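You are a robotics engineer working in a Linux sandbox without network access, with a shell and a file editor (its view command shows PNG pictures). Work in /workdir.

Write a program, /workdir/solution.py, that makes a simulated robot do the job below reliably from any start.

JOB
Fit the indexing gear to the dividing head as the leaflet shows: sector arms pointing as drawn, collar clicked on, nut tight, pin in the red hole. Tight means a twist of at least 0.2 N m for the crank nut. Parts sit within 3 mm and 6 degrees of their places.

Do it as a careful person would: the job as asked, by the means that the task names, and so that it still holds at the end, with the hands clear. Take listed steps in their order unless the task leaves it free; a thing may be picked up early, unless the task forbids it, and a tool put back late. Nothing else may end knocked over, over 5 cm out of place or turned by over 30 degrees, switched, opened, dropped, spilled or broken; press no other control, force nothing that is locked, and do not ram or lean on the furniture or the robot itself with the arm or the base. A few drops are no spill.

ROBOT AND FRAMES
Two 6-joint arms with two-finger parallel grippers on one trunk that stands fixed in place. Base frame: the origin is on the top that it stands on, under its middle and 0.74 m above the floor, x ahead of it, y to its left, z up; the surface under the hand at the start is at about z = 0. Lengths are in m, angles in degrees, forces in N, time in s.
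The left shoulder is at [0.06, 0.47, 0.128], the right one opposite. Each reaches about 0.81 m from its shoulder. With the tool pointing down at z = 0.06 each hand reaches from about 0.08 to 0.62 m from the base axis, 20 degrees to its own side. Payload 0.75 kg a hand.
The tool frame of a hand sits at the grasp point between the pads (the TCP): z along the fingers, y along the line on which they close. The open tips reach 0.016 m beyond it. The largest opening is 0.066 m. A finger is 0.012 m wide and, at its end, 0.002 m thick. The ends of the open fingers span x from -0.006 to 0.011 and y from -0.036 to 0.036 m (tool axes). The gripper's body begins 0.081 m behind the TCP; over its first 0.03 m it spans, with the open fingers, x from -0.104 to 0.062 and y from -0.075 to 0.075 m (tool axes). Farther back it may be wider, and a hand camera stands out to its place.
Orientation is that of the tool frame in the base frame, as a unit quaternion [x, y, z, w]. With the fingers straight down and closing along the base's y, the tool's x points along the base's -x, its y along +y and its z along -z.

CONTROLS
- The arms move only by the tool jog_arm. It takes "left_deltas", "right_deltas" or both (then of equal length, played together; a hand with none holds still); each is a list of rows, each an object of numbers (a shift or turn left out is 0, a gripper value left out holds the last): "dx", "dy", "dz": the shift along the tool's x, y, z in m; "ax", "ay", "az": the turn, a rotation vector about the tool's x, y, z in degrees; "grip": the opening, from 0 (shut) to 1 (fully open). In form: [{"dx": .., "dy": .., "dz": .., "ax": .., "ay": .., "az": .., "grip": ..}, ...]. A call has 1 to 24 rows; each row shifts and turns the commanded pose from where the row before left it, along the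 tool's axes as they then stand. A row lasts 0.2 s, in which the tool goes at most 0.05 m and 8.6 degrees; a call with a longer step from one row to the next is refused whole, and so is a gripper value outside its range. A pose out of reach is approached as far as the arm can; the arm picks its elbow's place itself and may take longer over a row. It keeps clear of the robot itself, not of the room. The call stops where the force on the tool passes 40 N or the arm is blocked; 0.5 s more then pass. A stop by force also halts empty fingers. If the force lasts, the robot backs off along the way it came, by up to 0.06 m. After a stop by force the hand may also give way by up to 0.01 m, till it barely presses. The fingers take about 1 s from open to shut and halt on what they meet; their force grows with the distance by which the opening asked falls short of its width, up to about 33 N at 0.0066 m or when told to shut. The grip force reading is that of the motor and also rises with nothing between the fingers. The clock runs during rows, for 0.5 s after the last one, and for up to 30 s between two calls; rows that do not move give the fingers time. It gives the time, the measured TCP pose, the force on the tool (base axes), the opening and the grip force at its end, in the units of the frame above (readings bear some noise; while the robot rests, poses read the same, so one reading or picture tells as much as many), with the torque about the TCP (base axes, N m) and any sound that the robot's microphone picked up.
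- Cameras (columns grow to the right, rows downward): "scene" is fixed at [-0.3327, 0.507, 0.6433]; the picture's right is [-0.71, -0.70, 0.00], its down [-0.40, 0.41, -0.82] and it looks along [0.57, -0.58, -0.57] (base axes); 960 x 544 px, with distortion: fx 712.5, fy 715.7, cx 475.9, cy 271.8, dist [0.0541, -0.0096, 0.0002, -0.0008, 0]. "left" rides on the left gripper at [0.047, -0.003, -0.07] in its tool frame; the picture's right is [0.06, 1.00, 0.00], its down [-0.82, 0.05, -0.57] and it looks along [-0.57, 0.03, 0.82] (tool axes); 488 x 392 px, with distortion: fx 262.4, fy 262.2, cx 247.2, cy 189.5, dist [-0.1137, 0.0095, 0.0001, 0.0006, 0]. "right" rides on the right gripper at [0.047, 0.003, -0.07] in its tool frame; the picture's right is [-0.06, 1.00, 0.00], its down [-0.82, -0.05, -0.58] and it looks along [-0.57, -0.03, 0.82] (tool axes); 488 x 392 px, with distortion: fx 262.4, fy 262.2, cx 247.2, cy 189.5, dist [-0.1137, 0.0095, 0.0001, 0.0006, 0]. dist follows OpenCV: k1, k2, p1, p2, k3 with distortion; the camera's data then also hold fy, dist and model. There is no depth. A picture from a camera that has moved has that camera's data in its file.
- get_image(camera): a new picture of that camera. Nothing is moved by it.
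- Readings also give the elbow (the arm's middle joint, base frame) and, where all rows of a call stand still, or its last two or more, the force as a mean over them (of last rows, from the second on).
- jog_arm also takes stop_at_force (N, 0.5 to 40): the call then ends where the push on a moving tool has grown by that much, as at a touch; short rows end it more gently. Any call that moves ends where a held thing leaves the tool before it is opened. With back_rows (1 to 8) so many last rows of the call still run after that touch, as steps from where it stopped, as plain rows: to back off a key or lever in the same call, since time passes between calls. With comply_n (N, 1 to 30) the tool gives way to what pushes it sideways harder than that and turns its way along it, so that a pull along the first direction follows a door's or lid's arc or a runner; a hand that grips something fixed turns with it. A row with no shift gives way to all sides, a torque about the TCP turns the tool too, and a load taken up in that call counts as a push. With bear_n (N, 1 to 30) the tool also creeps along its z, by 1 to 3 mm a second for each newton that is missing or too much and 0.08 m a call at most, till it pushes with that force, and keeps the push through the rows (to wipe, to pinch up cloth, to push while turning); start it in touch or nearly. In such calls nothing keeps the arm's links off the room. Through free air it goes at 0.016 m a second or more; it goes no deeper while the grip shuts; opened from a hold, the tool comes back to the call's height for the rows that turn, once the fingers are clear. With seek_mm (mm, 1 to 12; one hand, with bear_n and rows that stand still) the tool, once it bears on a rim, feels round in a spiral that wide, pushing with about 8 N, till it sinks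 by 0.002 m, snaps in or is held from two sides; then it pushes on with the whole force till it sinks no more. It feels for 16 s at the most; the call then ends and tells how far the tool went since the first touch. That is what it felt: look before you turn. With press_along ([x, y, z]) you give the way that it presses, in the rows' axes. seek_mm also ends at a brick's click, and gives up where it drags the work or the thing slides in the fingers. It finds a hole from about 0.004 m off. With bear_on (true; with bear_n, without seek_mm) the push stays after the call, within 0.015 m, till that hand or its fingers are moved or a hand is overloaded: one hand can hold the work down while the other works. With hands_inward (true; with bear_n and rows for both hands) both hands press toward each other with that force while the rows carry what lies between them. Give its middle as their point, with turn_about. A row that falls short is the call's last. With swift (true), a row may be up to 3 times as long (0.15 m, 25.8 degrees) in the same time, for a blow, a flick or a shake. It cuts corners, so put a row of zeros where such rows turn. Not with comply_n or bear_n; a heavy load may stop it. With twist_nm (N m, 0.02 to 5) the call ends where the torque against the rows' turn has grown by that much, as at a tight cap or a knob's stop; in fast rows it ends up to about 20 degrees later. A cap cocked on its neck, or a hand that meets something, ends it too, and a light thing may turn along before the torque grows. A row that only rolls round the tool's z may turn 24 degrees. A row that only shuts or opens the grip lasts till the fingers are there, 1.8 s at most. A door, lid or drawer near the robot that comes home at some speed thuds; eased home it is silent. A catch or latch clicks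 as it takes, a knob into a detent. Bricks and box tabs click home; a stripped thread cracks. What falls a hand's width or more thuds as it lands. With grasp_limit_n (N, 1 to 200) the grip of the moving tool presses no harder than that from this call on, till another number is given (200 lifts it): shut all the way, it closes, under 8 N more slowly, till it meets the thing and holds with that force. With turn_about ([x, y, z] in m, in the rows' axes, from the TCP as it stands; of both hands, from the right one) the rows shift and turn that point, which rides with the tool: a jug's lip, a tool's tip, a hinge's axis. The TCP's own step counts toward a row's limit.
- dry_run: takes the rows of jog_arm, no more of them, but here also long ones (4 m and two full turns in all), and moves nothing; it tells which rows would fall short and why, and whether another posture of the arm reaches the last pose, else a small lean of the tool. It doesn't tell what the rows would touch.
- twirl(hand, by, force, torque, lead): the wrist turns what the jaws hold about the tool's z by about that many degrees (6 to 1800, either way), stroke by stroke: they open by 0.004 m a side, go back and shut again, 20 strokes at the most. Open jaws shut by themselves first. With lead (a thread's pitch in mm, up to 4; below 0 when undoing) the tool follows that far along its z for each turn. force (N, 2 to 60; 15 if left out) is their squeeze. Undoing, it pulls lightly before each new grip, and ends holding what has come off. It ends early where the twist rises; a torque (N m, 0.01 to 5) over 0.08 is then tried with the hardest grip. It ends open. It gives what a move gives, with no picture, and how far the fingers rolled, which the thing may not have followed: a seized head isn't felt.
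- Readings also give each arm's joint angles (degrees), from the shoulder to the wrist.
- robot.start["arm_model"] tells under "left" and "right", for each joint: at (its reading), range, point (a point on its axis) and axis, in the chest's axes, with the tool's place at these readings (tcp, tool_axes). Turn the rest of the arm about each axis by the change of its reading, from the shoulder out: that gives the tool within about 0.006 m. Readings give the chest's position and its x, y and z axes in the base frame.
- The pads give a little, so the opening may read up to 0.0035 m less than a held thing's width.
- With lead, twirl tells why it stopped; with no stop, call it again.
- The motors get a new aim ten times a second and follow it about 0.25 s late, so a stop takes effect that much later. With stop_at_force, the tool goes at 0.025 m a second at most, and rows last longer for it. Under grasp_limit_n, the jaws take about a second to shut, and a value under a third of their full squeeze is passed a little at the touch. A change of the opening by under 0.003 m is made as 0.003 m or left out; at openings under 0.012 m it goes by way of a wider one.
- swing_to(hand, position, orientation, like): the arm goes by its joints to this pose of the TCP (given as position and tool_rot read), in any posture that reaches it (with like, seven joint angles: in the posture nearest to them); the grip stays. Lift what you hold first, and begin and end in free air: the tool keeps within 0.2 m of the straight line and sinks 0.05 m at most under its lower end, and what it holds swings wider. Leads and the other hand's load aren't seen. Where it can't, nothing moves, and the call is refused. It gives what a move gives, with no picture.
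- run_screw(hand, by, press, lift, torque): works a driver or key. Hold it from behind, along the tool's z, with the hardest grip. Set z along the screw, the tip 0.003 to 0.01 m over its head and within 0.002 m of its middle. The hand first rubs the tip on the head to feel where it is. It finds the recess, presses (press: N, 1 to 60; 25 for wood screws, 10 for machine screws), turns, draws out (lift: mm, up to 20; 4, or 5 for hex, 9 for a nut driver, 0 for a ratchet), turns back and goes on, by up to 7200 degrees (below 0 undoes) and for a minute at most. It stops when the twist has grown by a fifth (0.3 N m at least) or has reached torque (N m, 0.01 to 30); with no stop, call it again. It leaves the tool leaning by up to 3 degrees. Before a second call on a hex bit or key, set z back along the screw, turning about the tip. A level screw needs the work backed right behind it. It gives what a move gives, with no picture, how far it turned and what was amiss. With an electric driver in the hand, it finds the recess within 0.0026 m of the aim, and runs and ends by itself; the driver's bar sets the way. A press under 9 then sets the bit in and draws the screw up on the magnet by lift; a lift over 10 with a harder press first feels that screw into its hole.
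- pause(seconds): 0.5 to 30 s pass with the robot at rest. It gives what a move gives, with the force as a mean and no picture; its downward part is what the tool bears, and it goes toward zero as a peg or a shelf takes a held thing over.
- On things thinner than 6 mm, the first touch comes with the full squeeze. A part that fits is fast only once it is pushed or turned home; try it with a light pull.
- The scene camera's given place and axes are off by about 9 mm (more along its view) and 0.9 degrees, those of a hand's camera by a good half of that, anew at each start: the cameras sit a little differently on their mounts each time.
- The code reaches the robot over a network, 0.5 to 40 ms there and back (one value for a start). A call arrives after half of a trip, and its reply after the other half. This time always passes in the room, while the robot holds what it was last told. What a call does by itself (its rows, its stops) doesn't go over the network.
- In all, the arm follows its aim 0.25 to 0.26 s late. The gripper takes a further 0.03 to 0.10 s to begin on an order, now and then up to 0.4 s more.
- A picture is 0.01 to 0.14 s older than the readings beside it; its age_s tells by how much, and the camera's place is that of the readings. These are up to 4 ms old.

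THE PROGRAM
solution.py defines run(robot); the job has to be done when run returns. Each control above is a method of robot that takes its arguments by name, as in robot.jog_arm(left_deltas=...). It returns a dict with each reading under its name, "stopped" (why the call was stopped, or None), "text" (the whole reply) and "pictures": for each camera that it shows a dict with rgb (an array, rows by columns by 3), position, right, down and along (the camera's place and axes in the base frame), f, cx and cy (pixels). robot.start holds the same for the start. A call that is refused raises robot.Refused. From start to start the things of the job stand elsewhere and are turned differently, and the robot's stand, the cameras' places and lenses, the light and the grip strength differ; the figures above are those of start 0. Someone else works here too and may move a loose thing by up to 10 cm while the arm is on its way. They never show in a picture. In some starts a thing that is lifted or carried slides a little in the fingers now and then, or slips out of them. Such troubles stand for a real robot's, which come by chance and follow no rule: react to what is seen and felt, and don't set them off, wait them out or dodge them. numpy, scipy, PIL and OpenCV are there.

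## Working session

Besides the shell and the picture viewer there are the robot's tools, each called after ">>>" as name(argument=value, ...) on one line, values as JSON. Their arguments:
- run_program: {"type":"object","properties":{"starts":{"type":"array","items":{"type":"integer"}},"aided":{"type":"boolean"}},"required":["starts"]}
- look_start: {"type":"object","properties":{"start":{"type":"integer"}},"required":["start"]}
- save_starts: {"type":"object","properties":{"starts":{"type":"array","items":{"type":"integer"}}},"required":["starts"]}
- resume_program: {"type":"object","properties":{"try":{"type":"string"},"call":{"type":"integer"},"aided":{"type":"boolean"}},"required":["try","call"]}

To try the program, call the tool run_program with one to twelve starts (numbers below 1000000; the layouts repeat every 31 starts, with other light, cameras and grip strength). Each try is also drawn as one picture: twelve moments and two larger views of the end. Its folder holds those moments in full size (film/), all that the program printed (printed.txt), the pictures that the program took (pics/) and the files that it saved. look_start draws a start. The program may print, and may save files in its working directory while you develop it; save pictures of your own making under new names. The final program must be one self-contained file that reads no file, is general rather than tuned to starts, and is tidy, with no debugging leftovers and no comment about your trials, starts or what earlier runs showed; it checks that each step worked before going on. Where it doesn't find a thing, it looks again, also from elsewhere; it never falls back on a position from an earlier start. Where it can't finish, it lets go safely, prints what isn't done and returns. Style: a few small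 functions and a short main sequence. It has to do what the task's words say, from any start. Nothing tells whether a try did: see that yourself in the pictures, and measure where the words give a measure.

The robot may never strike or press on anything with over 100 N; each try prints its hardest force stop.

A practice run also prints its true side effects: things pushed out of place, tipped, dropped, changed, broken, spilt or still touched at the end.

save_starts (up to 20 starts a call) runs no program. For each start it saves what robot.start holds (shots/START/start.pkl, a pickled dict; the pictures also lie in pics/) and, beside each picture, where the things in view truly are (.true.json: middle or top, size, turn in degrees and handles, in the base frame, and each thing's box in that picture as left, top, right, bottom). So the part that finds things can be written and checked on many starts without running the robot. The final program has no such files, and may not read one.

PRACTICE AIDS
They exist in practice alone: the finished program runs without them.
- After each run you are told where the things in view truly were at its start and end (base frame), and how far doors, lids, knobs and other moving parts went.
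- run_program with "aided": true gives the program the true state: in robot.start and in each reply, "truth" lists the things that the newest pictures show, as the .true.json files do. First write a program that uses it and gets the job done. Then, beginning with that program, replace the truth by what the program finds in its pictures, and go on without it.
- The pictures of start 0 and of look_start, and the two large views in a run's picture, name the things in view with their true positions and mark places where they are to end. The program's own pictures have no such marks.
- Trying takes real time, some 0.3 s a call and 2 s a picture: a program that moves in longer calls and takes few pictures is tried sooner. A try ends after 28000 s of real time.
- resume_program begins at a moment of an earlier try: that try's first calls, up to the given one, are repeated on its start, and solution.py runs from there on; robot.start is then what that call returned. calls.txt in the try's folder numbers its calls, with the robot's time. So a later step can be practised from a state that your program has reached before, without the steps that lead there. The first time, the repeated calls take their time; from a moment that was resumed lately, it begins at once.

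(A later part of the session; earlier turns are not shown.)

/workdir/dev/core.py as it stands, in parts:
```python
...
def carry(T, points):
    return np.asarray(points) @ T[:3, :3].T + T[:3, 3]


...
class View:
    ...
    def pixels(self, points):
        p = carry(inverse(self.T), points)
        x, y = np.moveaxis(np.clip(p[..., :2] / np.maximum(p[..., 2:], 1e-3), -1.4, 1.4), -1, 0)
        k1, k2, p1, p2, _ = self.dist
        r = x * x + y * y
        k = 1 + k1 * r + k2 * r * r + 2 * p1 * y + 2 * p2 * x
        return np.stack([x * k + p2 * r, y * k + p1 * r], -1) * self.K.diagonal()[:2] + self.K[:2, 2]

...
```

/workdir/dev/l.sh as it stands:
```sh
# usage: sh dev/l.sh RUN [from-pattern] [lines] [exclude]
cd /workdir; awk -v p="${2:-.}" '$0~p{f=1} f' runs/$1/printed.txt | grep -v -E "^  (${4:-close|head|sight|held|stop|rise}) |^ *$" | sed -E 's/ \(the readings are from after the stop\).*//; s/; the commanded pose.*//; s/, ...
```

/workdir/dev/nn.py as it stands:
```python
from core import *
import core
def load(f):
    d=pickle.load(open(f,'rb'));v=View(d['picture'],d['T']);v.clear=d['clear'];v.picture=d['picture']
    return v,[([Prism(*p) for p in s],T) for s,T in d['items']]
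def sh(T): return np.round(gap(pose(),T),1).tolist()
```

>>> run_program(starts=[26,29], aided=true)

```text
start 26: the program ran to its end; ended at 2366 s after 1273 calls; force stops 0; side effects: none; picture: runs/040_start26/film.png
truly, at the start (base frame, m): index plate middle [0.197, 0.252, 0.027], turned -56.0 degrees; gold sector arm middle [0.2, -0.142, 0.022], turned -66.0 degrees; black sector arm middle [0.233, -0.215, 0.022], turned -66.0 degrees; index crank middle [0.059, -0.115, 0.004], turned 57.0 degrees; index pin middle [0.348, -0.269, 0.008], turned -40.0 degrees; spring collar middle [0.29, 0.158, 0.004], turned 54.0 degrees; crank nut middle [0.175, 0.122, 0.007], turned -32.0 degrees; leaflet middle [0.443, 0.085, 0.133], turned -93.0 degrees; arm rest middle [0.215, -0.175, 0.008], turned -66.0 degrees; disc rest middle [0.197, 0.252, 0.012], turned -91.0 degrees; pin block middle [0.11, -0.3, 0.015], turned -90.0 degrees
truly, at the end (base frame, m): index plate middle [0.19, 0.01, 0.059], turned -91.0 degrees; gold sector arm middle [0.181, 0.001, 0.067], turned -136.0 degrees; black sector arm middle [0.181, 0.019, 0.071], turned 135.0 degrees; index crank middle [0.19, -0.008, 0.082], turned -89.0 degrees; index pin middle [0.19, -0.03, 0.083], turned -89.0 degrees; spring collar middle [0.19, 0.01, 0.074], turned -147.0 degrees; crank nut middle [0.19, 0.01, 0.093], turned -164.0 degrees; disc rest middle [0.197, 0.252, 0.012], turned -91.0 degrees; pin block middle [0.11, -0.3, 0.015], turned -90.0 degrees; arm rest middle [0.216, -0.173, 0.008], turned -65.0 degrees; leaflet middle [0.444, 0.085, 0.133], turned -93.0 degrees
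                                                                                                                                                                                                                                                                                                                                                                                                                                                                                                                                                                                                                                                                                                                                                                                                                                                                                                                                                                                                                                                                                                                                                                                                                                                                                                                                                                                                                                                                                                                                                                                                                                                                                                                                                                                                                                                                                                                                                                                                                                                                                                                                                                                                                                                                                                                                                                                                                                                                                                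                                                                                                
OK

start 29: the program ran to its end; ended at 4089 s after 2195 calls; force stops 0; side effects: none; picture: runs/040_start29/film.png
truly, at the start (base frame, m): index plate middle [0.209, 0.168, 0.027], turned -64.0 degrees; gold sector arm middle [0.279, -0.101, 0.022], turned -109.0 degrees; black sector arm middle [0.253, -0.177, 0.022], turned -109.0 degrees; index crank middle [0.313, -0.314, 0.004], turned 141.0 degrees; index pin middle [0.006, -0.195, 0.008], turned 73.0 degrees; spring collar middle [0.287, 0.151, 0.004], turned -78.0 degrees; crank nut middle [0.207, 0.312, 0.007], turned -112.0 degrees; leaflet middle [0.473, 0.089, 0.133], turned -99.0 degrees; disc rest middle [0.209, 0.168, 0.012], turned -99.0 degrees; arm rest middle [0.267, -0.136, 0.008], turned -109.0 degrees; pin block middle [0.11, -0.3, 0.015], turned -90.0 degrees
truly, at the end (base frame, m): index plate middle [0.19, 0.01, 0.059], turned -90.0 degrees; gold sector arm middle [0.18, 0.0, 0.067], turned -135.0 degrees; black sector arm middle [0.18, 0.019, 0.071], turned 135.0 degrees; index crank middle [0.189, -0.008, 0.082], turned -94.0 degrees; index pin middle [0.104, -0.186, 0.027], turned 17.0 degrees; spring collar middle [0.19, 0.01, 0.074], turned -88.0 degrees; crank nut middle [0.19, 0.01, 0.093], turned -134.0 degrees; pin block middle [0.117, -0.304, 0.015], turned -94.0 degrees; arm rest middle [0.267, -0.133, 0.008], turned -109.0 degrees; disc rest middle [0.209, 0.168, 0.012], turned -99.0 degrees; leaflet middle [0.473, 0.089, 0.133], turned -99.0 degrees
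                                                                                                                                                                                                                                                                                                                                                                                                                                                                                                                                                                                                                                                                                                                                                                                                                                                                                                                                                                                                                                                                                                                                                                                                                                                                                                                                                                                                                                                                                                                                                                                                                                                                                                                                                                                                                                                                                                                                                                                                                                                                                                                                                                                                                                                                                                                                                                                                                                                                                                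                                                      
Trouble('the index pin could not be put on')
```

```bash
cd /workdir; cat > dev/k.sh <<'E'
# compact trouble log: sh dev/k.sh RUN [from] [lines]
cd /workdir; W=300 sh dev/l.sh $1 "${2:-MARK s}" 2000 | grep -v -E "inspect|peek|peck 0|come down|^dropped|MARK|heard: snap|torque grew" | sed -E 's/(True|False) \[[^]]*\]/\1/; s/(lay down \[[^]]*\] [0-9]+ [0-9]+).*/\1/; s/,\[-?0[^]]*\]\)\]/)/; s/(index|spring) //g; s/crank nut/nut/' | cut -c1-${W:-130} | head -${3:-60}
E
sh dev/k.sh 040_start26; echo; sh dev/k.sh 040_start29 "MARK s" 90
```

```text
take plate left True 0 43.6
DROP plate [183. 119.] 51
 found plate [3,4] ([123,125,5],-59,8) [([0.124,0.126,0.009],-59,8)
 found plate [5,6] ([123,125,6],-59,8) [([0.124,0.126,0.009],-59,8)
take plate left False 1 14.7
 lay down [ 80. 150. 0.] 0 9
take plate left True 0 26.3
take gold right True 0 29.3
DROP gold [191. -66.] 47
 [202 jog_arm] heard: thud
 found gold [21,22] ([274,-106,6],-81,171) [([0.277,-0.12,0.004],-81,171)
 found gold [23,24] ([274,-106,7],-81,171) [([0.277,-0.12,0.004],-81,171)
take gold right False 51 15.2
the fingers missed the gold
 found gold [28,29] ([254,-105,6],-92,171) [([0.254,-0.119,0.004],-92,171)
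 found gold [30,31] ([254,-105,7],-92,171) [([0.254,-0.119,0.004],-92,171)
take gold right False 50 10.0
 lay down [ 314.7 -210. 18.3] 75 47
 found gold [35,36] ([318,-223,0],55,0) [([0.326,-0.212,0.006],55,0)
 found gold [37,38] ([318,-223,1],55,0) [([0.326,-0.212,0.006],55,0)
take gold right True 0 13.2
take black right True 0 11.6
DROP black [ 221. -158.] 36
 found black [49,50] ([271,-256,0],57,0) [([0.28,-0.244,0.006],57,0)
 found black [51,52] ([272,-256,0],57,0) [([0.28,-0.244,0.006],57,0)
take black right False 10 7.7
 lay down [ 380. -360. 0.] 0 10
take black right True 0 55.3
take collar left True 0 38.6
DROP collar [228. 68.] 61
 [517 jog_arm] heard: thud
 found collar [70,71] ([325,51,0],0,0) [([0.325,0.052,0.004],-120,0)
 found collar [72,73] ([325,51,1],1,0) [([0.325,0.052,0.004],-120,0)
take collar left True 0 12.2
 [568 jog_arm] stopped in row 7 (left hand): the held thing left the tool
the collar slipped out of the fingers
 found collar [77,78] ([305,84,0],0,0) [([0.306,0.085,0.004],-100,0)
 found collar [79,80] ([305,84,1],-1,0) [([0.306,0.085,0.004],-100,0)
take collar left True 0 20.2
take crank right True 0 27.1
DROP crank [129. -49.] 35
 found crank [97] ([128,64,-5],-171,4) [([0.111,0.058,0.004],-170,180)
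 found crank [98,99] ([128,61,-1],-170,0) [([0.111,0.058,0.004],-170,180)
take crank left False 20 2.9
 lay down [290. 90. 0.] 0 20
take crank left True 0 21.9
take nut left True 0 14.7
the nut is not where it was
 found nut [111,112] ([182,111,-0],-1,0) [([0.183,0.112,0.007],-3,0)
 found nut [113,114] ([182,111,-0],-2,0) [([0.183,0.112,0.007],-3,0)
take nut left True 0 12.6
DROP nut [185. 82.] 23
 [855 jog_arm] heard: thud
 found nut [118,119] ([155,160,-0],1,0) [([0.156,0.161,0.007],-139,0)
 found nut [120,121] ([155,161,-1],-2,0) [([0.156,0.161,0.007],-139,0)
take nut left True 0 13.2
 seat 22 0.19
 seat 130 -0.13
 twist [-0.13,0.35,0.28,0.34,0.38] 2.0 88.9
take pin right False 0 16.2

take plate left True 0 37.8
DROP plate [194. 52.] 53
 found plate [5,6] ([261,151,20],-131,13) [([0.255,0.152,0.021],-130,13)
 found plate [7,8] ([262,152,19],-131,13) [([0.255,0.152,0.021],-130,13)
take plate left False 20 5.8
 lay down [350. 300. 0.] 0 21
take plate left True 0 43.2
take gold right True 0 22.8
DROP gold [250. -50.] 50
 [206 jog_arm] heard: thud
 found gold [23,24] ([145,-118,6],70,171) [([0.145,-0.104,0.004],70,171)
 found gold [25,26] ([144,-118,7],70,171) [([0.145,-0.104,0.004],70,171)
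take gold right False 30 14.7
 lay down [ 20.1 -118.2 19.2] 96 46
 found gold [30,31] ([25,-103,6],149,171) [([0.01,-0.096,0.004],150,171)
 found gold [32,33] ([25,-103,6],149,171) [([0.01,-0.096,0.004],150,171)
take gold right False 50 6.6
 lay down [ 111.5 -114.4 18.5] 78 46
 found gold [37,38] ([118,-116,-1],7,0) [([0.128,-0.114,0.006],7,0)
 found gold [39,40] ([118,-117,-0],7,0) [([0.128,-0.114,0.006],7,0)
take gold right True 0 33.8
take black right True 0 11.6
DROP black [231. -85.] 49
 found black [51,52] ([217,-167,6],130,171) [([0.203,-0.154,0.004],131,171)
 found black [53,54] ([217,-167,7],130,171) [([0.203,-0.154,0.004],131,171)
take black right False 51 14.3
the fingers missed the black
 found black [58,59] ([227,-152,7],126,171) [([0.215,-0.139,0.004],126,171)
 found black [60,61] ([228,-152,7],125,171) [([0.215,-0.139,0.004],126,171)
take black right False 50 11.6
 lay down [ 316.5 -241.9 18.4] 77 46
 found black [65,66] ([285,-236,7],93,171) [([0.28,-0.219,0.004],93,171)
 found black [67,68] ([285,-236,7],92,171) [([0.28,-0.219,0.004],93,171)
take black right False 50 11.4
 lay down [ 404.7 -361.5 18.5] 78 45
 found black [72,73] ([399,-359,0],133,0) [([0.386,-0.344,0.006],134,0)
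 found black [74,75] ([399,-359,1],133,0) [([0.386,-0.344,0.006],134,0)
take black right True 0 20.4
take collar left True 0 18.9
DROP collar [275. 123.] 46
 [662 jog_arm] heard: thud
 found collar [90,91] ([276,139,1],0,0) [([0.269,0.139,0.004],-27,0)
 found collar [92,93] ([276,139,1],0,0) [([0.269,0.139,0.004],-27,0)
take collar left True 0 14.0
take crank right True 0 20.6
DROP crank [ 259. -150.] 27
 [777 jog_arm] heard: thud
 found crank [110,111] ([197,-172,0],-95,0) [([0.191,-0.188,0.004],-94,180)
 found crank [112,113] ([197,-172,0],-94,0) [([0.191,-0.188,0.004],-94,180)
take crank right True 0 9.0
take nut left True 0 36.8
DROP nut [207. 197.] 29
 [876 jog_arm] heard: thud
 found nut [124,125] ([160,257,-0],-1,0) [([0.153,0.256,0.007],-115,0)
 found nut [126,127] ([160,257,0],-1,0) [([0.153,0.256,0.007],-115,0)
take nut left True 0 38.1
 seat 22 -0.15
 twist [-0.14,0.28,0.33,0.27,0.26] 1.8 89.5
take pin right True 28 48.3
DROP pin [ 94. -111.] 38
 [1116 jog_arm] heard: thud
 found pin [146] None [([0.104,-0.186,0.027],17,180)
the pin was not found
 found pin [147] None [([0.104,-0.186,0.027],17,180)
the pin was not found
 found pin [148] None [([0.104,-0.186,0.027],17,180)
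the pin was not found
 found pin [149] None [([0.104,-0.186,0.027],17,180)
the pin was not found
 found pin [150] None [([0.104,-0.186,0.027],17,180)
the pin was not found
 found pin [151] None [([0.104,-0.186,0.027],17,180)
the pin was not found
 found pin [152] None [([0.104,-0.186,0.027],17,180)
the pin was not found
 found pin [153] None [([0.104,-0.186,0.027],17,180)
the pin was not found
 found pin [154] None [([0.104,-0.186,0.027],17,180)
the pin was not found
 found pin [155] None [([0.104,-0.186,0.027],17,180)
the pin was not found
 found pin [156] None [([0.104,-0.186,0.027],17,180)
the pin was not found
 found pin [157] None [([0.104,-0.186,0.027],17,180)
the pin was not found
 found pin [158] None [([0.104,-0.186,0.027],17,180)
the pin was not found
 found pin [159] None [([0.104,-0.186,0.027],17,180)
the pin was not found
 found pin [160] None [([0.104,-0.186,0.027],17,180)
```

```bash
cd /workdir; grep -A3 "take index crank" runs/040_start2[69]/printed.txt | grep close | awk '{printf "%s ", $3}'; cat > /tmp/t.py <<'E'
from nn import *
import re
rows=[]
for r in ('040_start26','040_start29'):
    t=open(f'runs/{r}/printed.txt').read();ns=[int(m)+1 for m in re.findall(r'take index crank.*\n  close (\d+)',t)];ims=[]
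    for n in (ns+[ns[-1]+1])[:3]:
        v,it=load(f'runs/{r}/n%03d.pkl'%n);x,y=v.pixels(carry(it[0][1],(18,0,6)));s=2.6
        im=cv2.warpAffine(v.rgb[...,::-1],np.array([[s,0,230-s*x],[0,s,230-s*y]]),(460,460),flags=cv2.INTER_CUBIC)
        ims.append((255*np.clip(im/np.percentile(im,95),0,1)**.55).astype(np.uint8))
    rows.append(np.hstack(ims))
cv2.imwrite('dev/a.png',np.vstack(rows))
E
./py /tmp/t.py
```

```text
94 95 96 100 101 102 103 104 105 107 108 109 114 115 116 
```

View /workdir/dev/a.png

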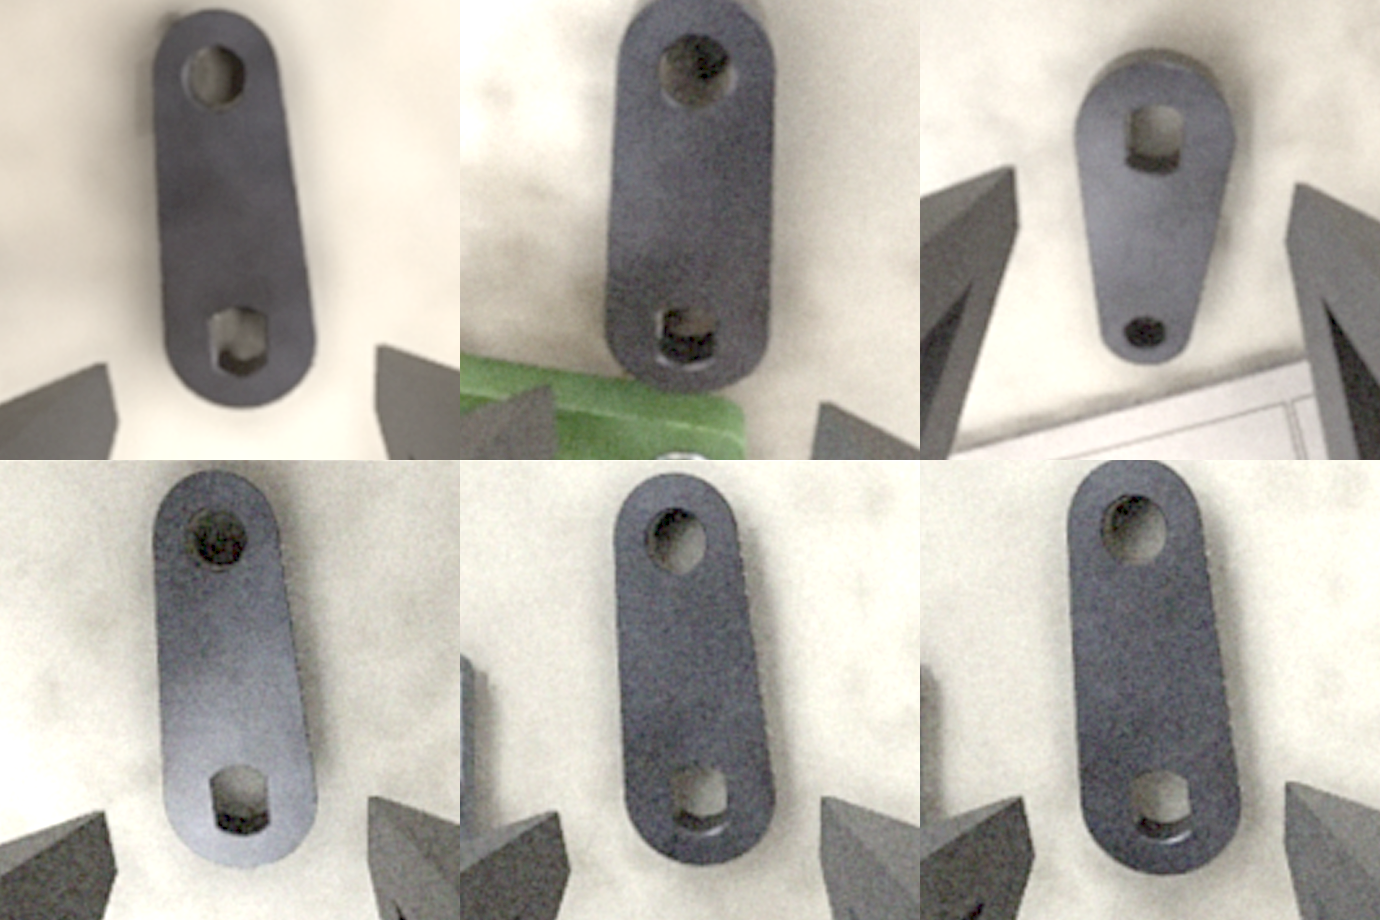

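```bash
cd /workdir && ls && wc -l src/*.py
```

```text
__pycache__
dev
pics
py
runs
shots
solution.py
src
src_036
src_038
start0
   71 src/10_base.py
   62 src/20_shape.py
   48 src/25_parts.py
   88 src/30_view.py
  147 src/35_find.py
  171 src/40_model.py
  125 src/50_arm.py
   35 src/55_room.py
  106 src/60_bench.py
  199 src/70_take.py
  305 src/75_fit.py
   27 src/90_main.py
 1384 total
```

```bash
cd /workdir && cat src/10_base.py src/20_shape.py src/25_parts.py
```

```text
"""Fits the indexing gear to the dividing head.

The arms first calibrate themselves on the bench's texture. Each part is then found by its outline, taken,
measured in the fingers and threaded onto the spindle, and its seat is checked in a picture.
Lengths are in mm and angles in degrees; poses are 4 x 4 matrices.
"""
from itertools import combinations, product

import cv2
import numpy as np
from scipy.optimize import least_squares
from scipy.spatial.transform import Rotation

DEBUG = True


class Trouble(Exception):
    """A step did not work."""


# ---------------------------------------------------------------- poses

def pose(x=0.0, y=0.0, z=0.0, rx=0.0, ry=0.0, rz=0.0):
    """The pose with this shift and rotation vector."""
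    T = np.eye(4)
    T[:3, :3] = cv2.Rodrigues(np.radians([rx, ry, rz]))[0]
    T[:3, 3] = x, y, z
    return T


def down(x=0.0, y=0.0, z=0.0, turn=0.0, tilt=0.0):
    """The pose of fingers that point down, their camera facing the way of turn and the hand leaning that way."""
    return pose(x, y, z, rz=turn) @ pose(ry=180 + tilt)


def inverse(T):
    return np.linalg.inv(T)


def carry(T, points):
    return np.asarray(points) @ T[:3, :3].T + T[:3, 3]


def nudged(T, x=0.0, y=0.0, z=0.0, rx=0.0, ry=0.0, rz=0.0):
    """T shifted, and turned about its own origin, along the outer frame's axes."""
    N = pose(0, 0, 0, rx, ry, rz) @ T
    N[:3, 3] = T[:3, 3] + (x, y, z)
    return N


def gap(A, B):
    """The nudge that takes A to B."""
    return np.r_[B[:3, 3] - A[:3, 3], Rotation.from_matrix(B[:3, :3] @ A[:3, :3].T).as_rotvec(degrees=True)]


def heading(T):
    return np.degrees(np.arctan2(T[1, 0], T[0, 0]))


def lean(T):
    return np.degrees(np.arccos(np.clip(T[2, 2], -1, 1)))


def wrap(angle):
    return (angle + 180) % 360 - 180


def length(v):
    return np.linalg.norm(v, axis=-1)


# ---------------------------------------------------------------- shapes

class Prism:
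    """An upright solid, or a hole, whose outline is the hull of some circles (x, y, radius)."""

    def __init__(self, circles, foot, top, hole=False, rim_only=False):
        self.foot, self.top, self.hole, self.rim_only = foot, top, hole, rim_only
        self.circles = circles = np.array([(0, 0, circles)] if np.isscalar(circles) else circles, float)
        turn = np.radians(np.arange(0.5, 361))
        out = np.c_[np.cos(turn), np.sin(turn)]
        support = out @ circles[:, :2].T + circles[:, 2]
        outermost = circles[support.argmax(1)]
        hull = outermost[:, :2] + outermost[:, 2:] * out
        along = np.r_[0, np.cumsum(length(np.diff(hull, axis=0)))]
        stops = np.linspace(0, along[-1], int(np.clip(along[-1] / 1.5, 8, 150)), endpoint=False)
        self.points = np.c_[np.interp(stops, along, hull[:, 0]), np.interp(stops, along, hull[:, 1])]
        self.normals = out[np.searchsorted(along, stops)] * (-1 if hole else 1)
        self.faces, self.support = out[:-1:15], support.max(1)[:-1:15]

    def moved(self, T):
        circles = np.c_[carry(T, self.circles * (1, 1, 0))[:, :2], self.circles[:, 2]]
        return Prism(circles, self.foot + T[2, 3], self.top + T[2, 3], self.hole, self.rim_only)

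    def outside(self, points):
        """Roughly how far points lie outside; below zero inside."""
        sideways = (points[..., :2] @ self.faces.T - self.support).max(-1)
        return np.maximum(sideways, np.maximum(self.foot - points[..., 2], points[..., 2] - self.top))

    def edges(self, eye):
        """Points on the contour as seen from eye, and the contour's direction at each."""
        facing = (((eye[:2] - self.points) * self.normals).sum(1) > 0) & (not self.rim_only)
        ways = np.c_[-self.normals[:, 1], self.normals[:, 0], np.zeros(len(facing))]
        rows = []
        for z, shown in ((self.top, facing != (eye[2] > self.top)), (self.foot, facing != (eye[2] < self.foot))):
            rows.append(np.c_[self.points, np.full(len(facing), z), ways][shown])
        for x, y in self.points[(facing != np.roll(facing, 1)) & (not self.hole)]:
            rows += [[(x, y, z, 0, 0, 1)] for z in np.arange(self.foot + 1.5, self.top - 1.4, 1.2)]
        return np.vstack(rows)


def hidden(shape, points, eye, margin=-0.3):
    """Which points, given in the shape's frame, the shape hides from eye."""
    way = (eye - points) / length(eye - points)[:, None]
    steps = points[:, None] + way[:, None] * np.r_[1:12, 12:90:2.5][:, None]
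    blocked = np.zeros(steps.shape[:2], bool)
    for prism in shape:
        if not prism.hole:
            blocked |= prism.outside(steps) < margin
        elif not prism.rim_only:
            blocked &= prism.outside(steps) > -margin
    return blocked.any(1)


def contour(shape, eye):
    rows = np.vstack([prism.edges(eye) for prism in shape])
    return rows[~hidden(shape, rows[:, :3], eye)]


def box(x0, x1, y0, y1, r):
    return [(x, y, r) for x in (x0 + r, x1 - r) for y in (y0 + r, y1 - r)]


def hole_circle(count, radius, size):
    turn = np.arange(count) * 2 * np.pi / count
    return [Prism([(radius * np.cos(a), radius * np.sin(a), size)], 0, 4.8, True, True) for a in turn]


class Part:
    """A shape, the poses in which it may rest, the height of its face, and points on it of a known hue."""

    def __init__(self, name, shape, rests, face, hue, spots, is_round=False):
        self.name, self.shape, self.rests, self.face = name, shape, rests, face
        self.hue, self.spots, self.is_round = hue, np.array(spots, float), is_round


def ring_spots(radius, z):
    return [carry(pose(rz=a), (radius, 0, z)) for a in range(0, 360, 30)]


# All frames have z along the spindle; x points to the red hole, or along the arm or the crank.
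SECTOR = [Prism(18.9, 0, 3.5), Prism([(18, 0, 5), (42.6, 0, 2.8)], 0, 3.5), Prism([(27.7, 0, 3.1)], 3.5, 10.3),
          Prism(12.15, 0, 3.5, True)]
POINTER = [(x, 0, 3.5) for x in (21, 33, 36, 39, 42)]
HEAD = Part("dividing head",
            [Prism(box(-46, 46, -38, 38, 14.5), 0, 49.6, rim_only=True), Prism(30, 50, 56.5), Prism(11.8, 56.5, 68.5),
             Prism(10, 70, 77.5), Prism(box(-5.7, 5.7, -4.1, 4.1, 2.5), 78, 85.5), Prism(4, 85.5, 94),
             Prism([(-22.5, 0, 2.3)], 56.5, 60.5)],
            [pose()], 56.5, "green", ring_spots(35, 50))
HEAD_BULK = [Prism(box(-67, 67, -40, 40, 6), 0, 14), Prism(box(-19, 19, 0, 47, 2), 0, 48),
             Prism(box(-12, 12, 0, 68, 2), 15, 42)]
LEAFLET = [Prism(box(0, 328, -210, 210, 1), -120, 0)]
PLATE = Part("index plate",
             [Prism(46.7, 0, 4.8), Prism(12.1, 0, 4.8, True)] + hole_circle(1, -22.5, 2.3) + hole_circle(24, 40, 1.45)
             + hole_circle(21, 34.5, 1.45) + hole_circle(18, 29, 1.45),
             [pose(z=24), pose()], 4.8, "grey", ring_spots(17, 4.8))
GOLD = Part("gold sector arm", SECTOR, [pose(z=16), pose()], 3.5, "gold", POINTER)
BLACK = Part("black sector arm", SECTOR, [pose(z=16), pose()], 3.5, "grey", POINTER)
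COLLAR = Part("spring collar", [Prism(16.8, 0, 7.9), Prism(10.3, 0, 7.9, True)],
              [pose()], 8, "brown", ring_spots(13.6, 8), True)
CRANK = Part("index crank",
             [Prism([(0, 0, 12.9), (40, 0, 8.8)], 0, 7.8), Prism(box(-5.8, 5.8, -4.4, 4.4, 2), 0, 7.8, True, True),
              Prism([(40, 0, 3.8)], 0, 7.8, True, True)],
             [pose()], 8, "grey", [(x, y, 8) for x in (12, 20, 28) for y in (-5, 5)])
NUT = Part("crank nut", [Prism(12.7, 3.3, 13.9), Prism(4.3, 0, 14, True, True)],
           [pose()], 14, "gold", ring_spots(8.5, 14), True)
PIN = Part("index pin", [Prism(7.5, -12, 12), Prism(3.4, -33, -12), Prism(1.4, -41, -33)],
           [pose(z=7.5, ry=90)], 0, "red", [(0, 0, z) for z in range(-6, 7, 3)], True)
PARTS = PLATE, GOLD, BLACK, COLLAR, CRANK, NUT, PIN
```

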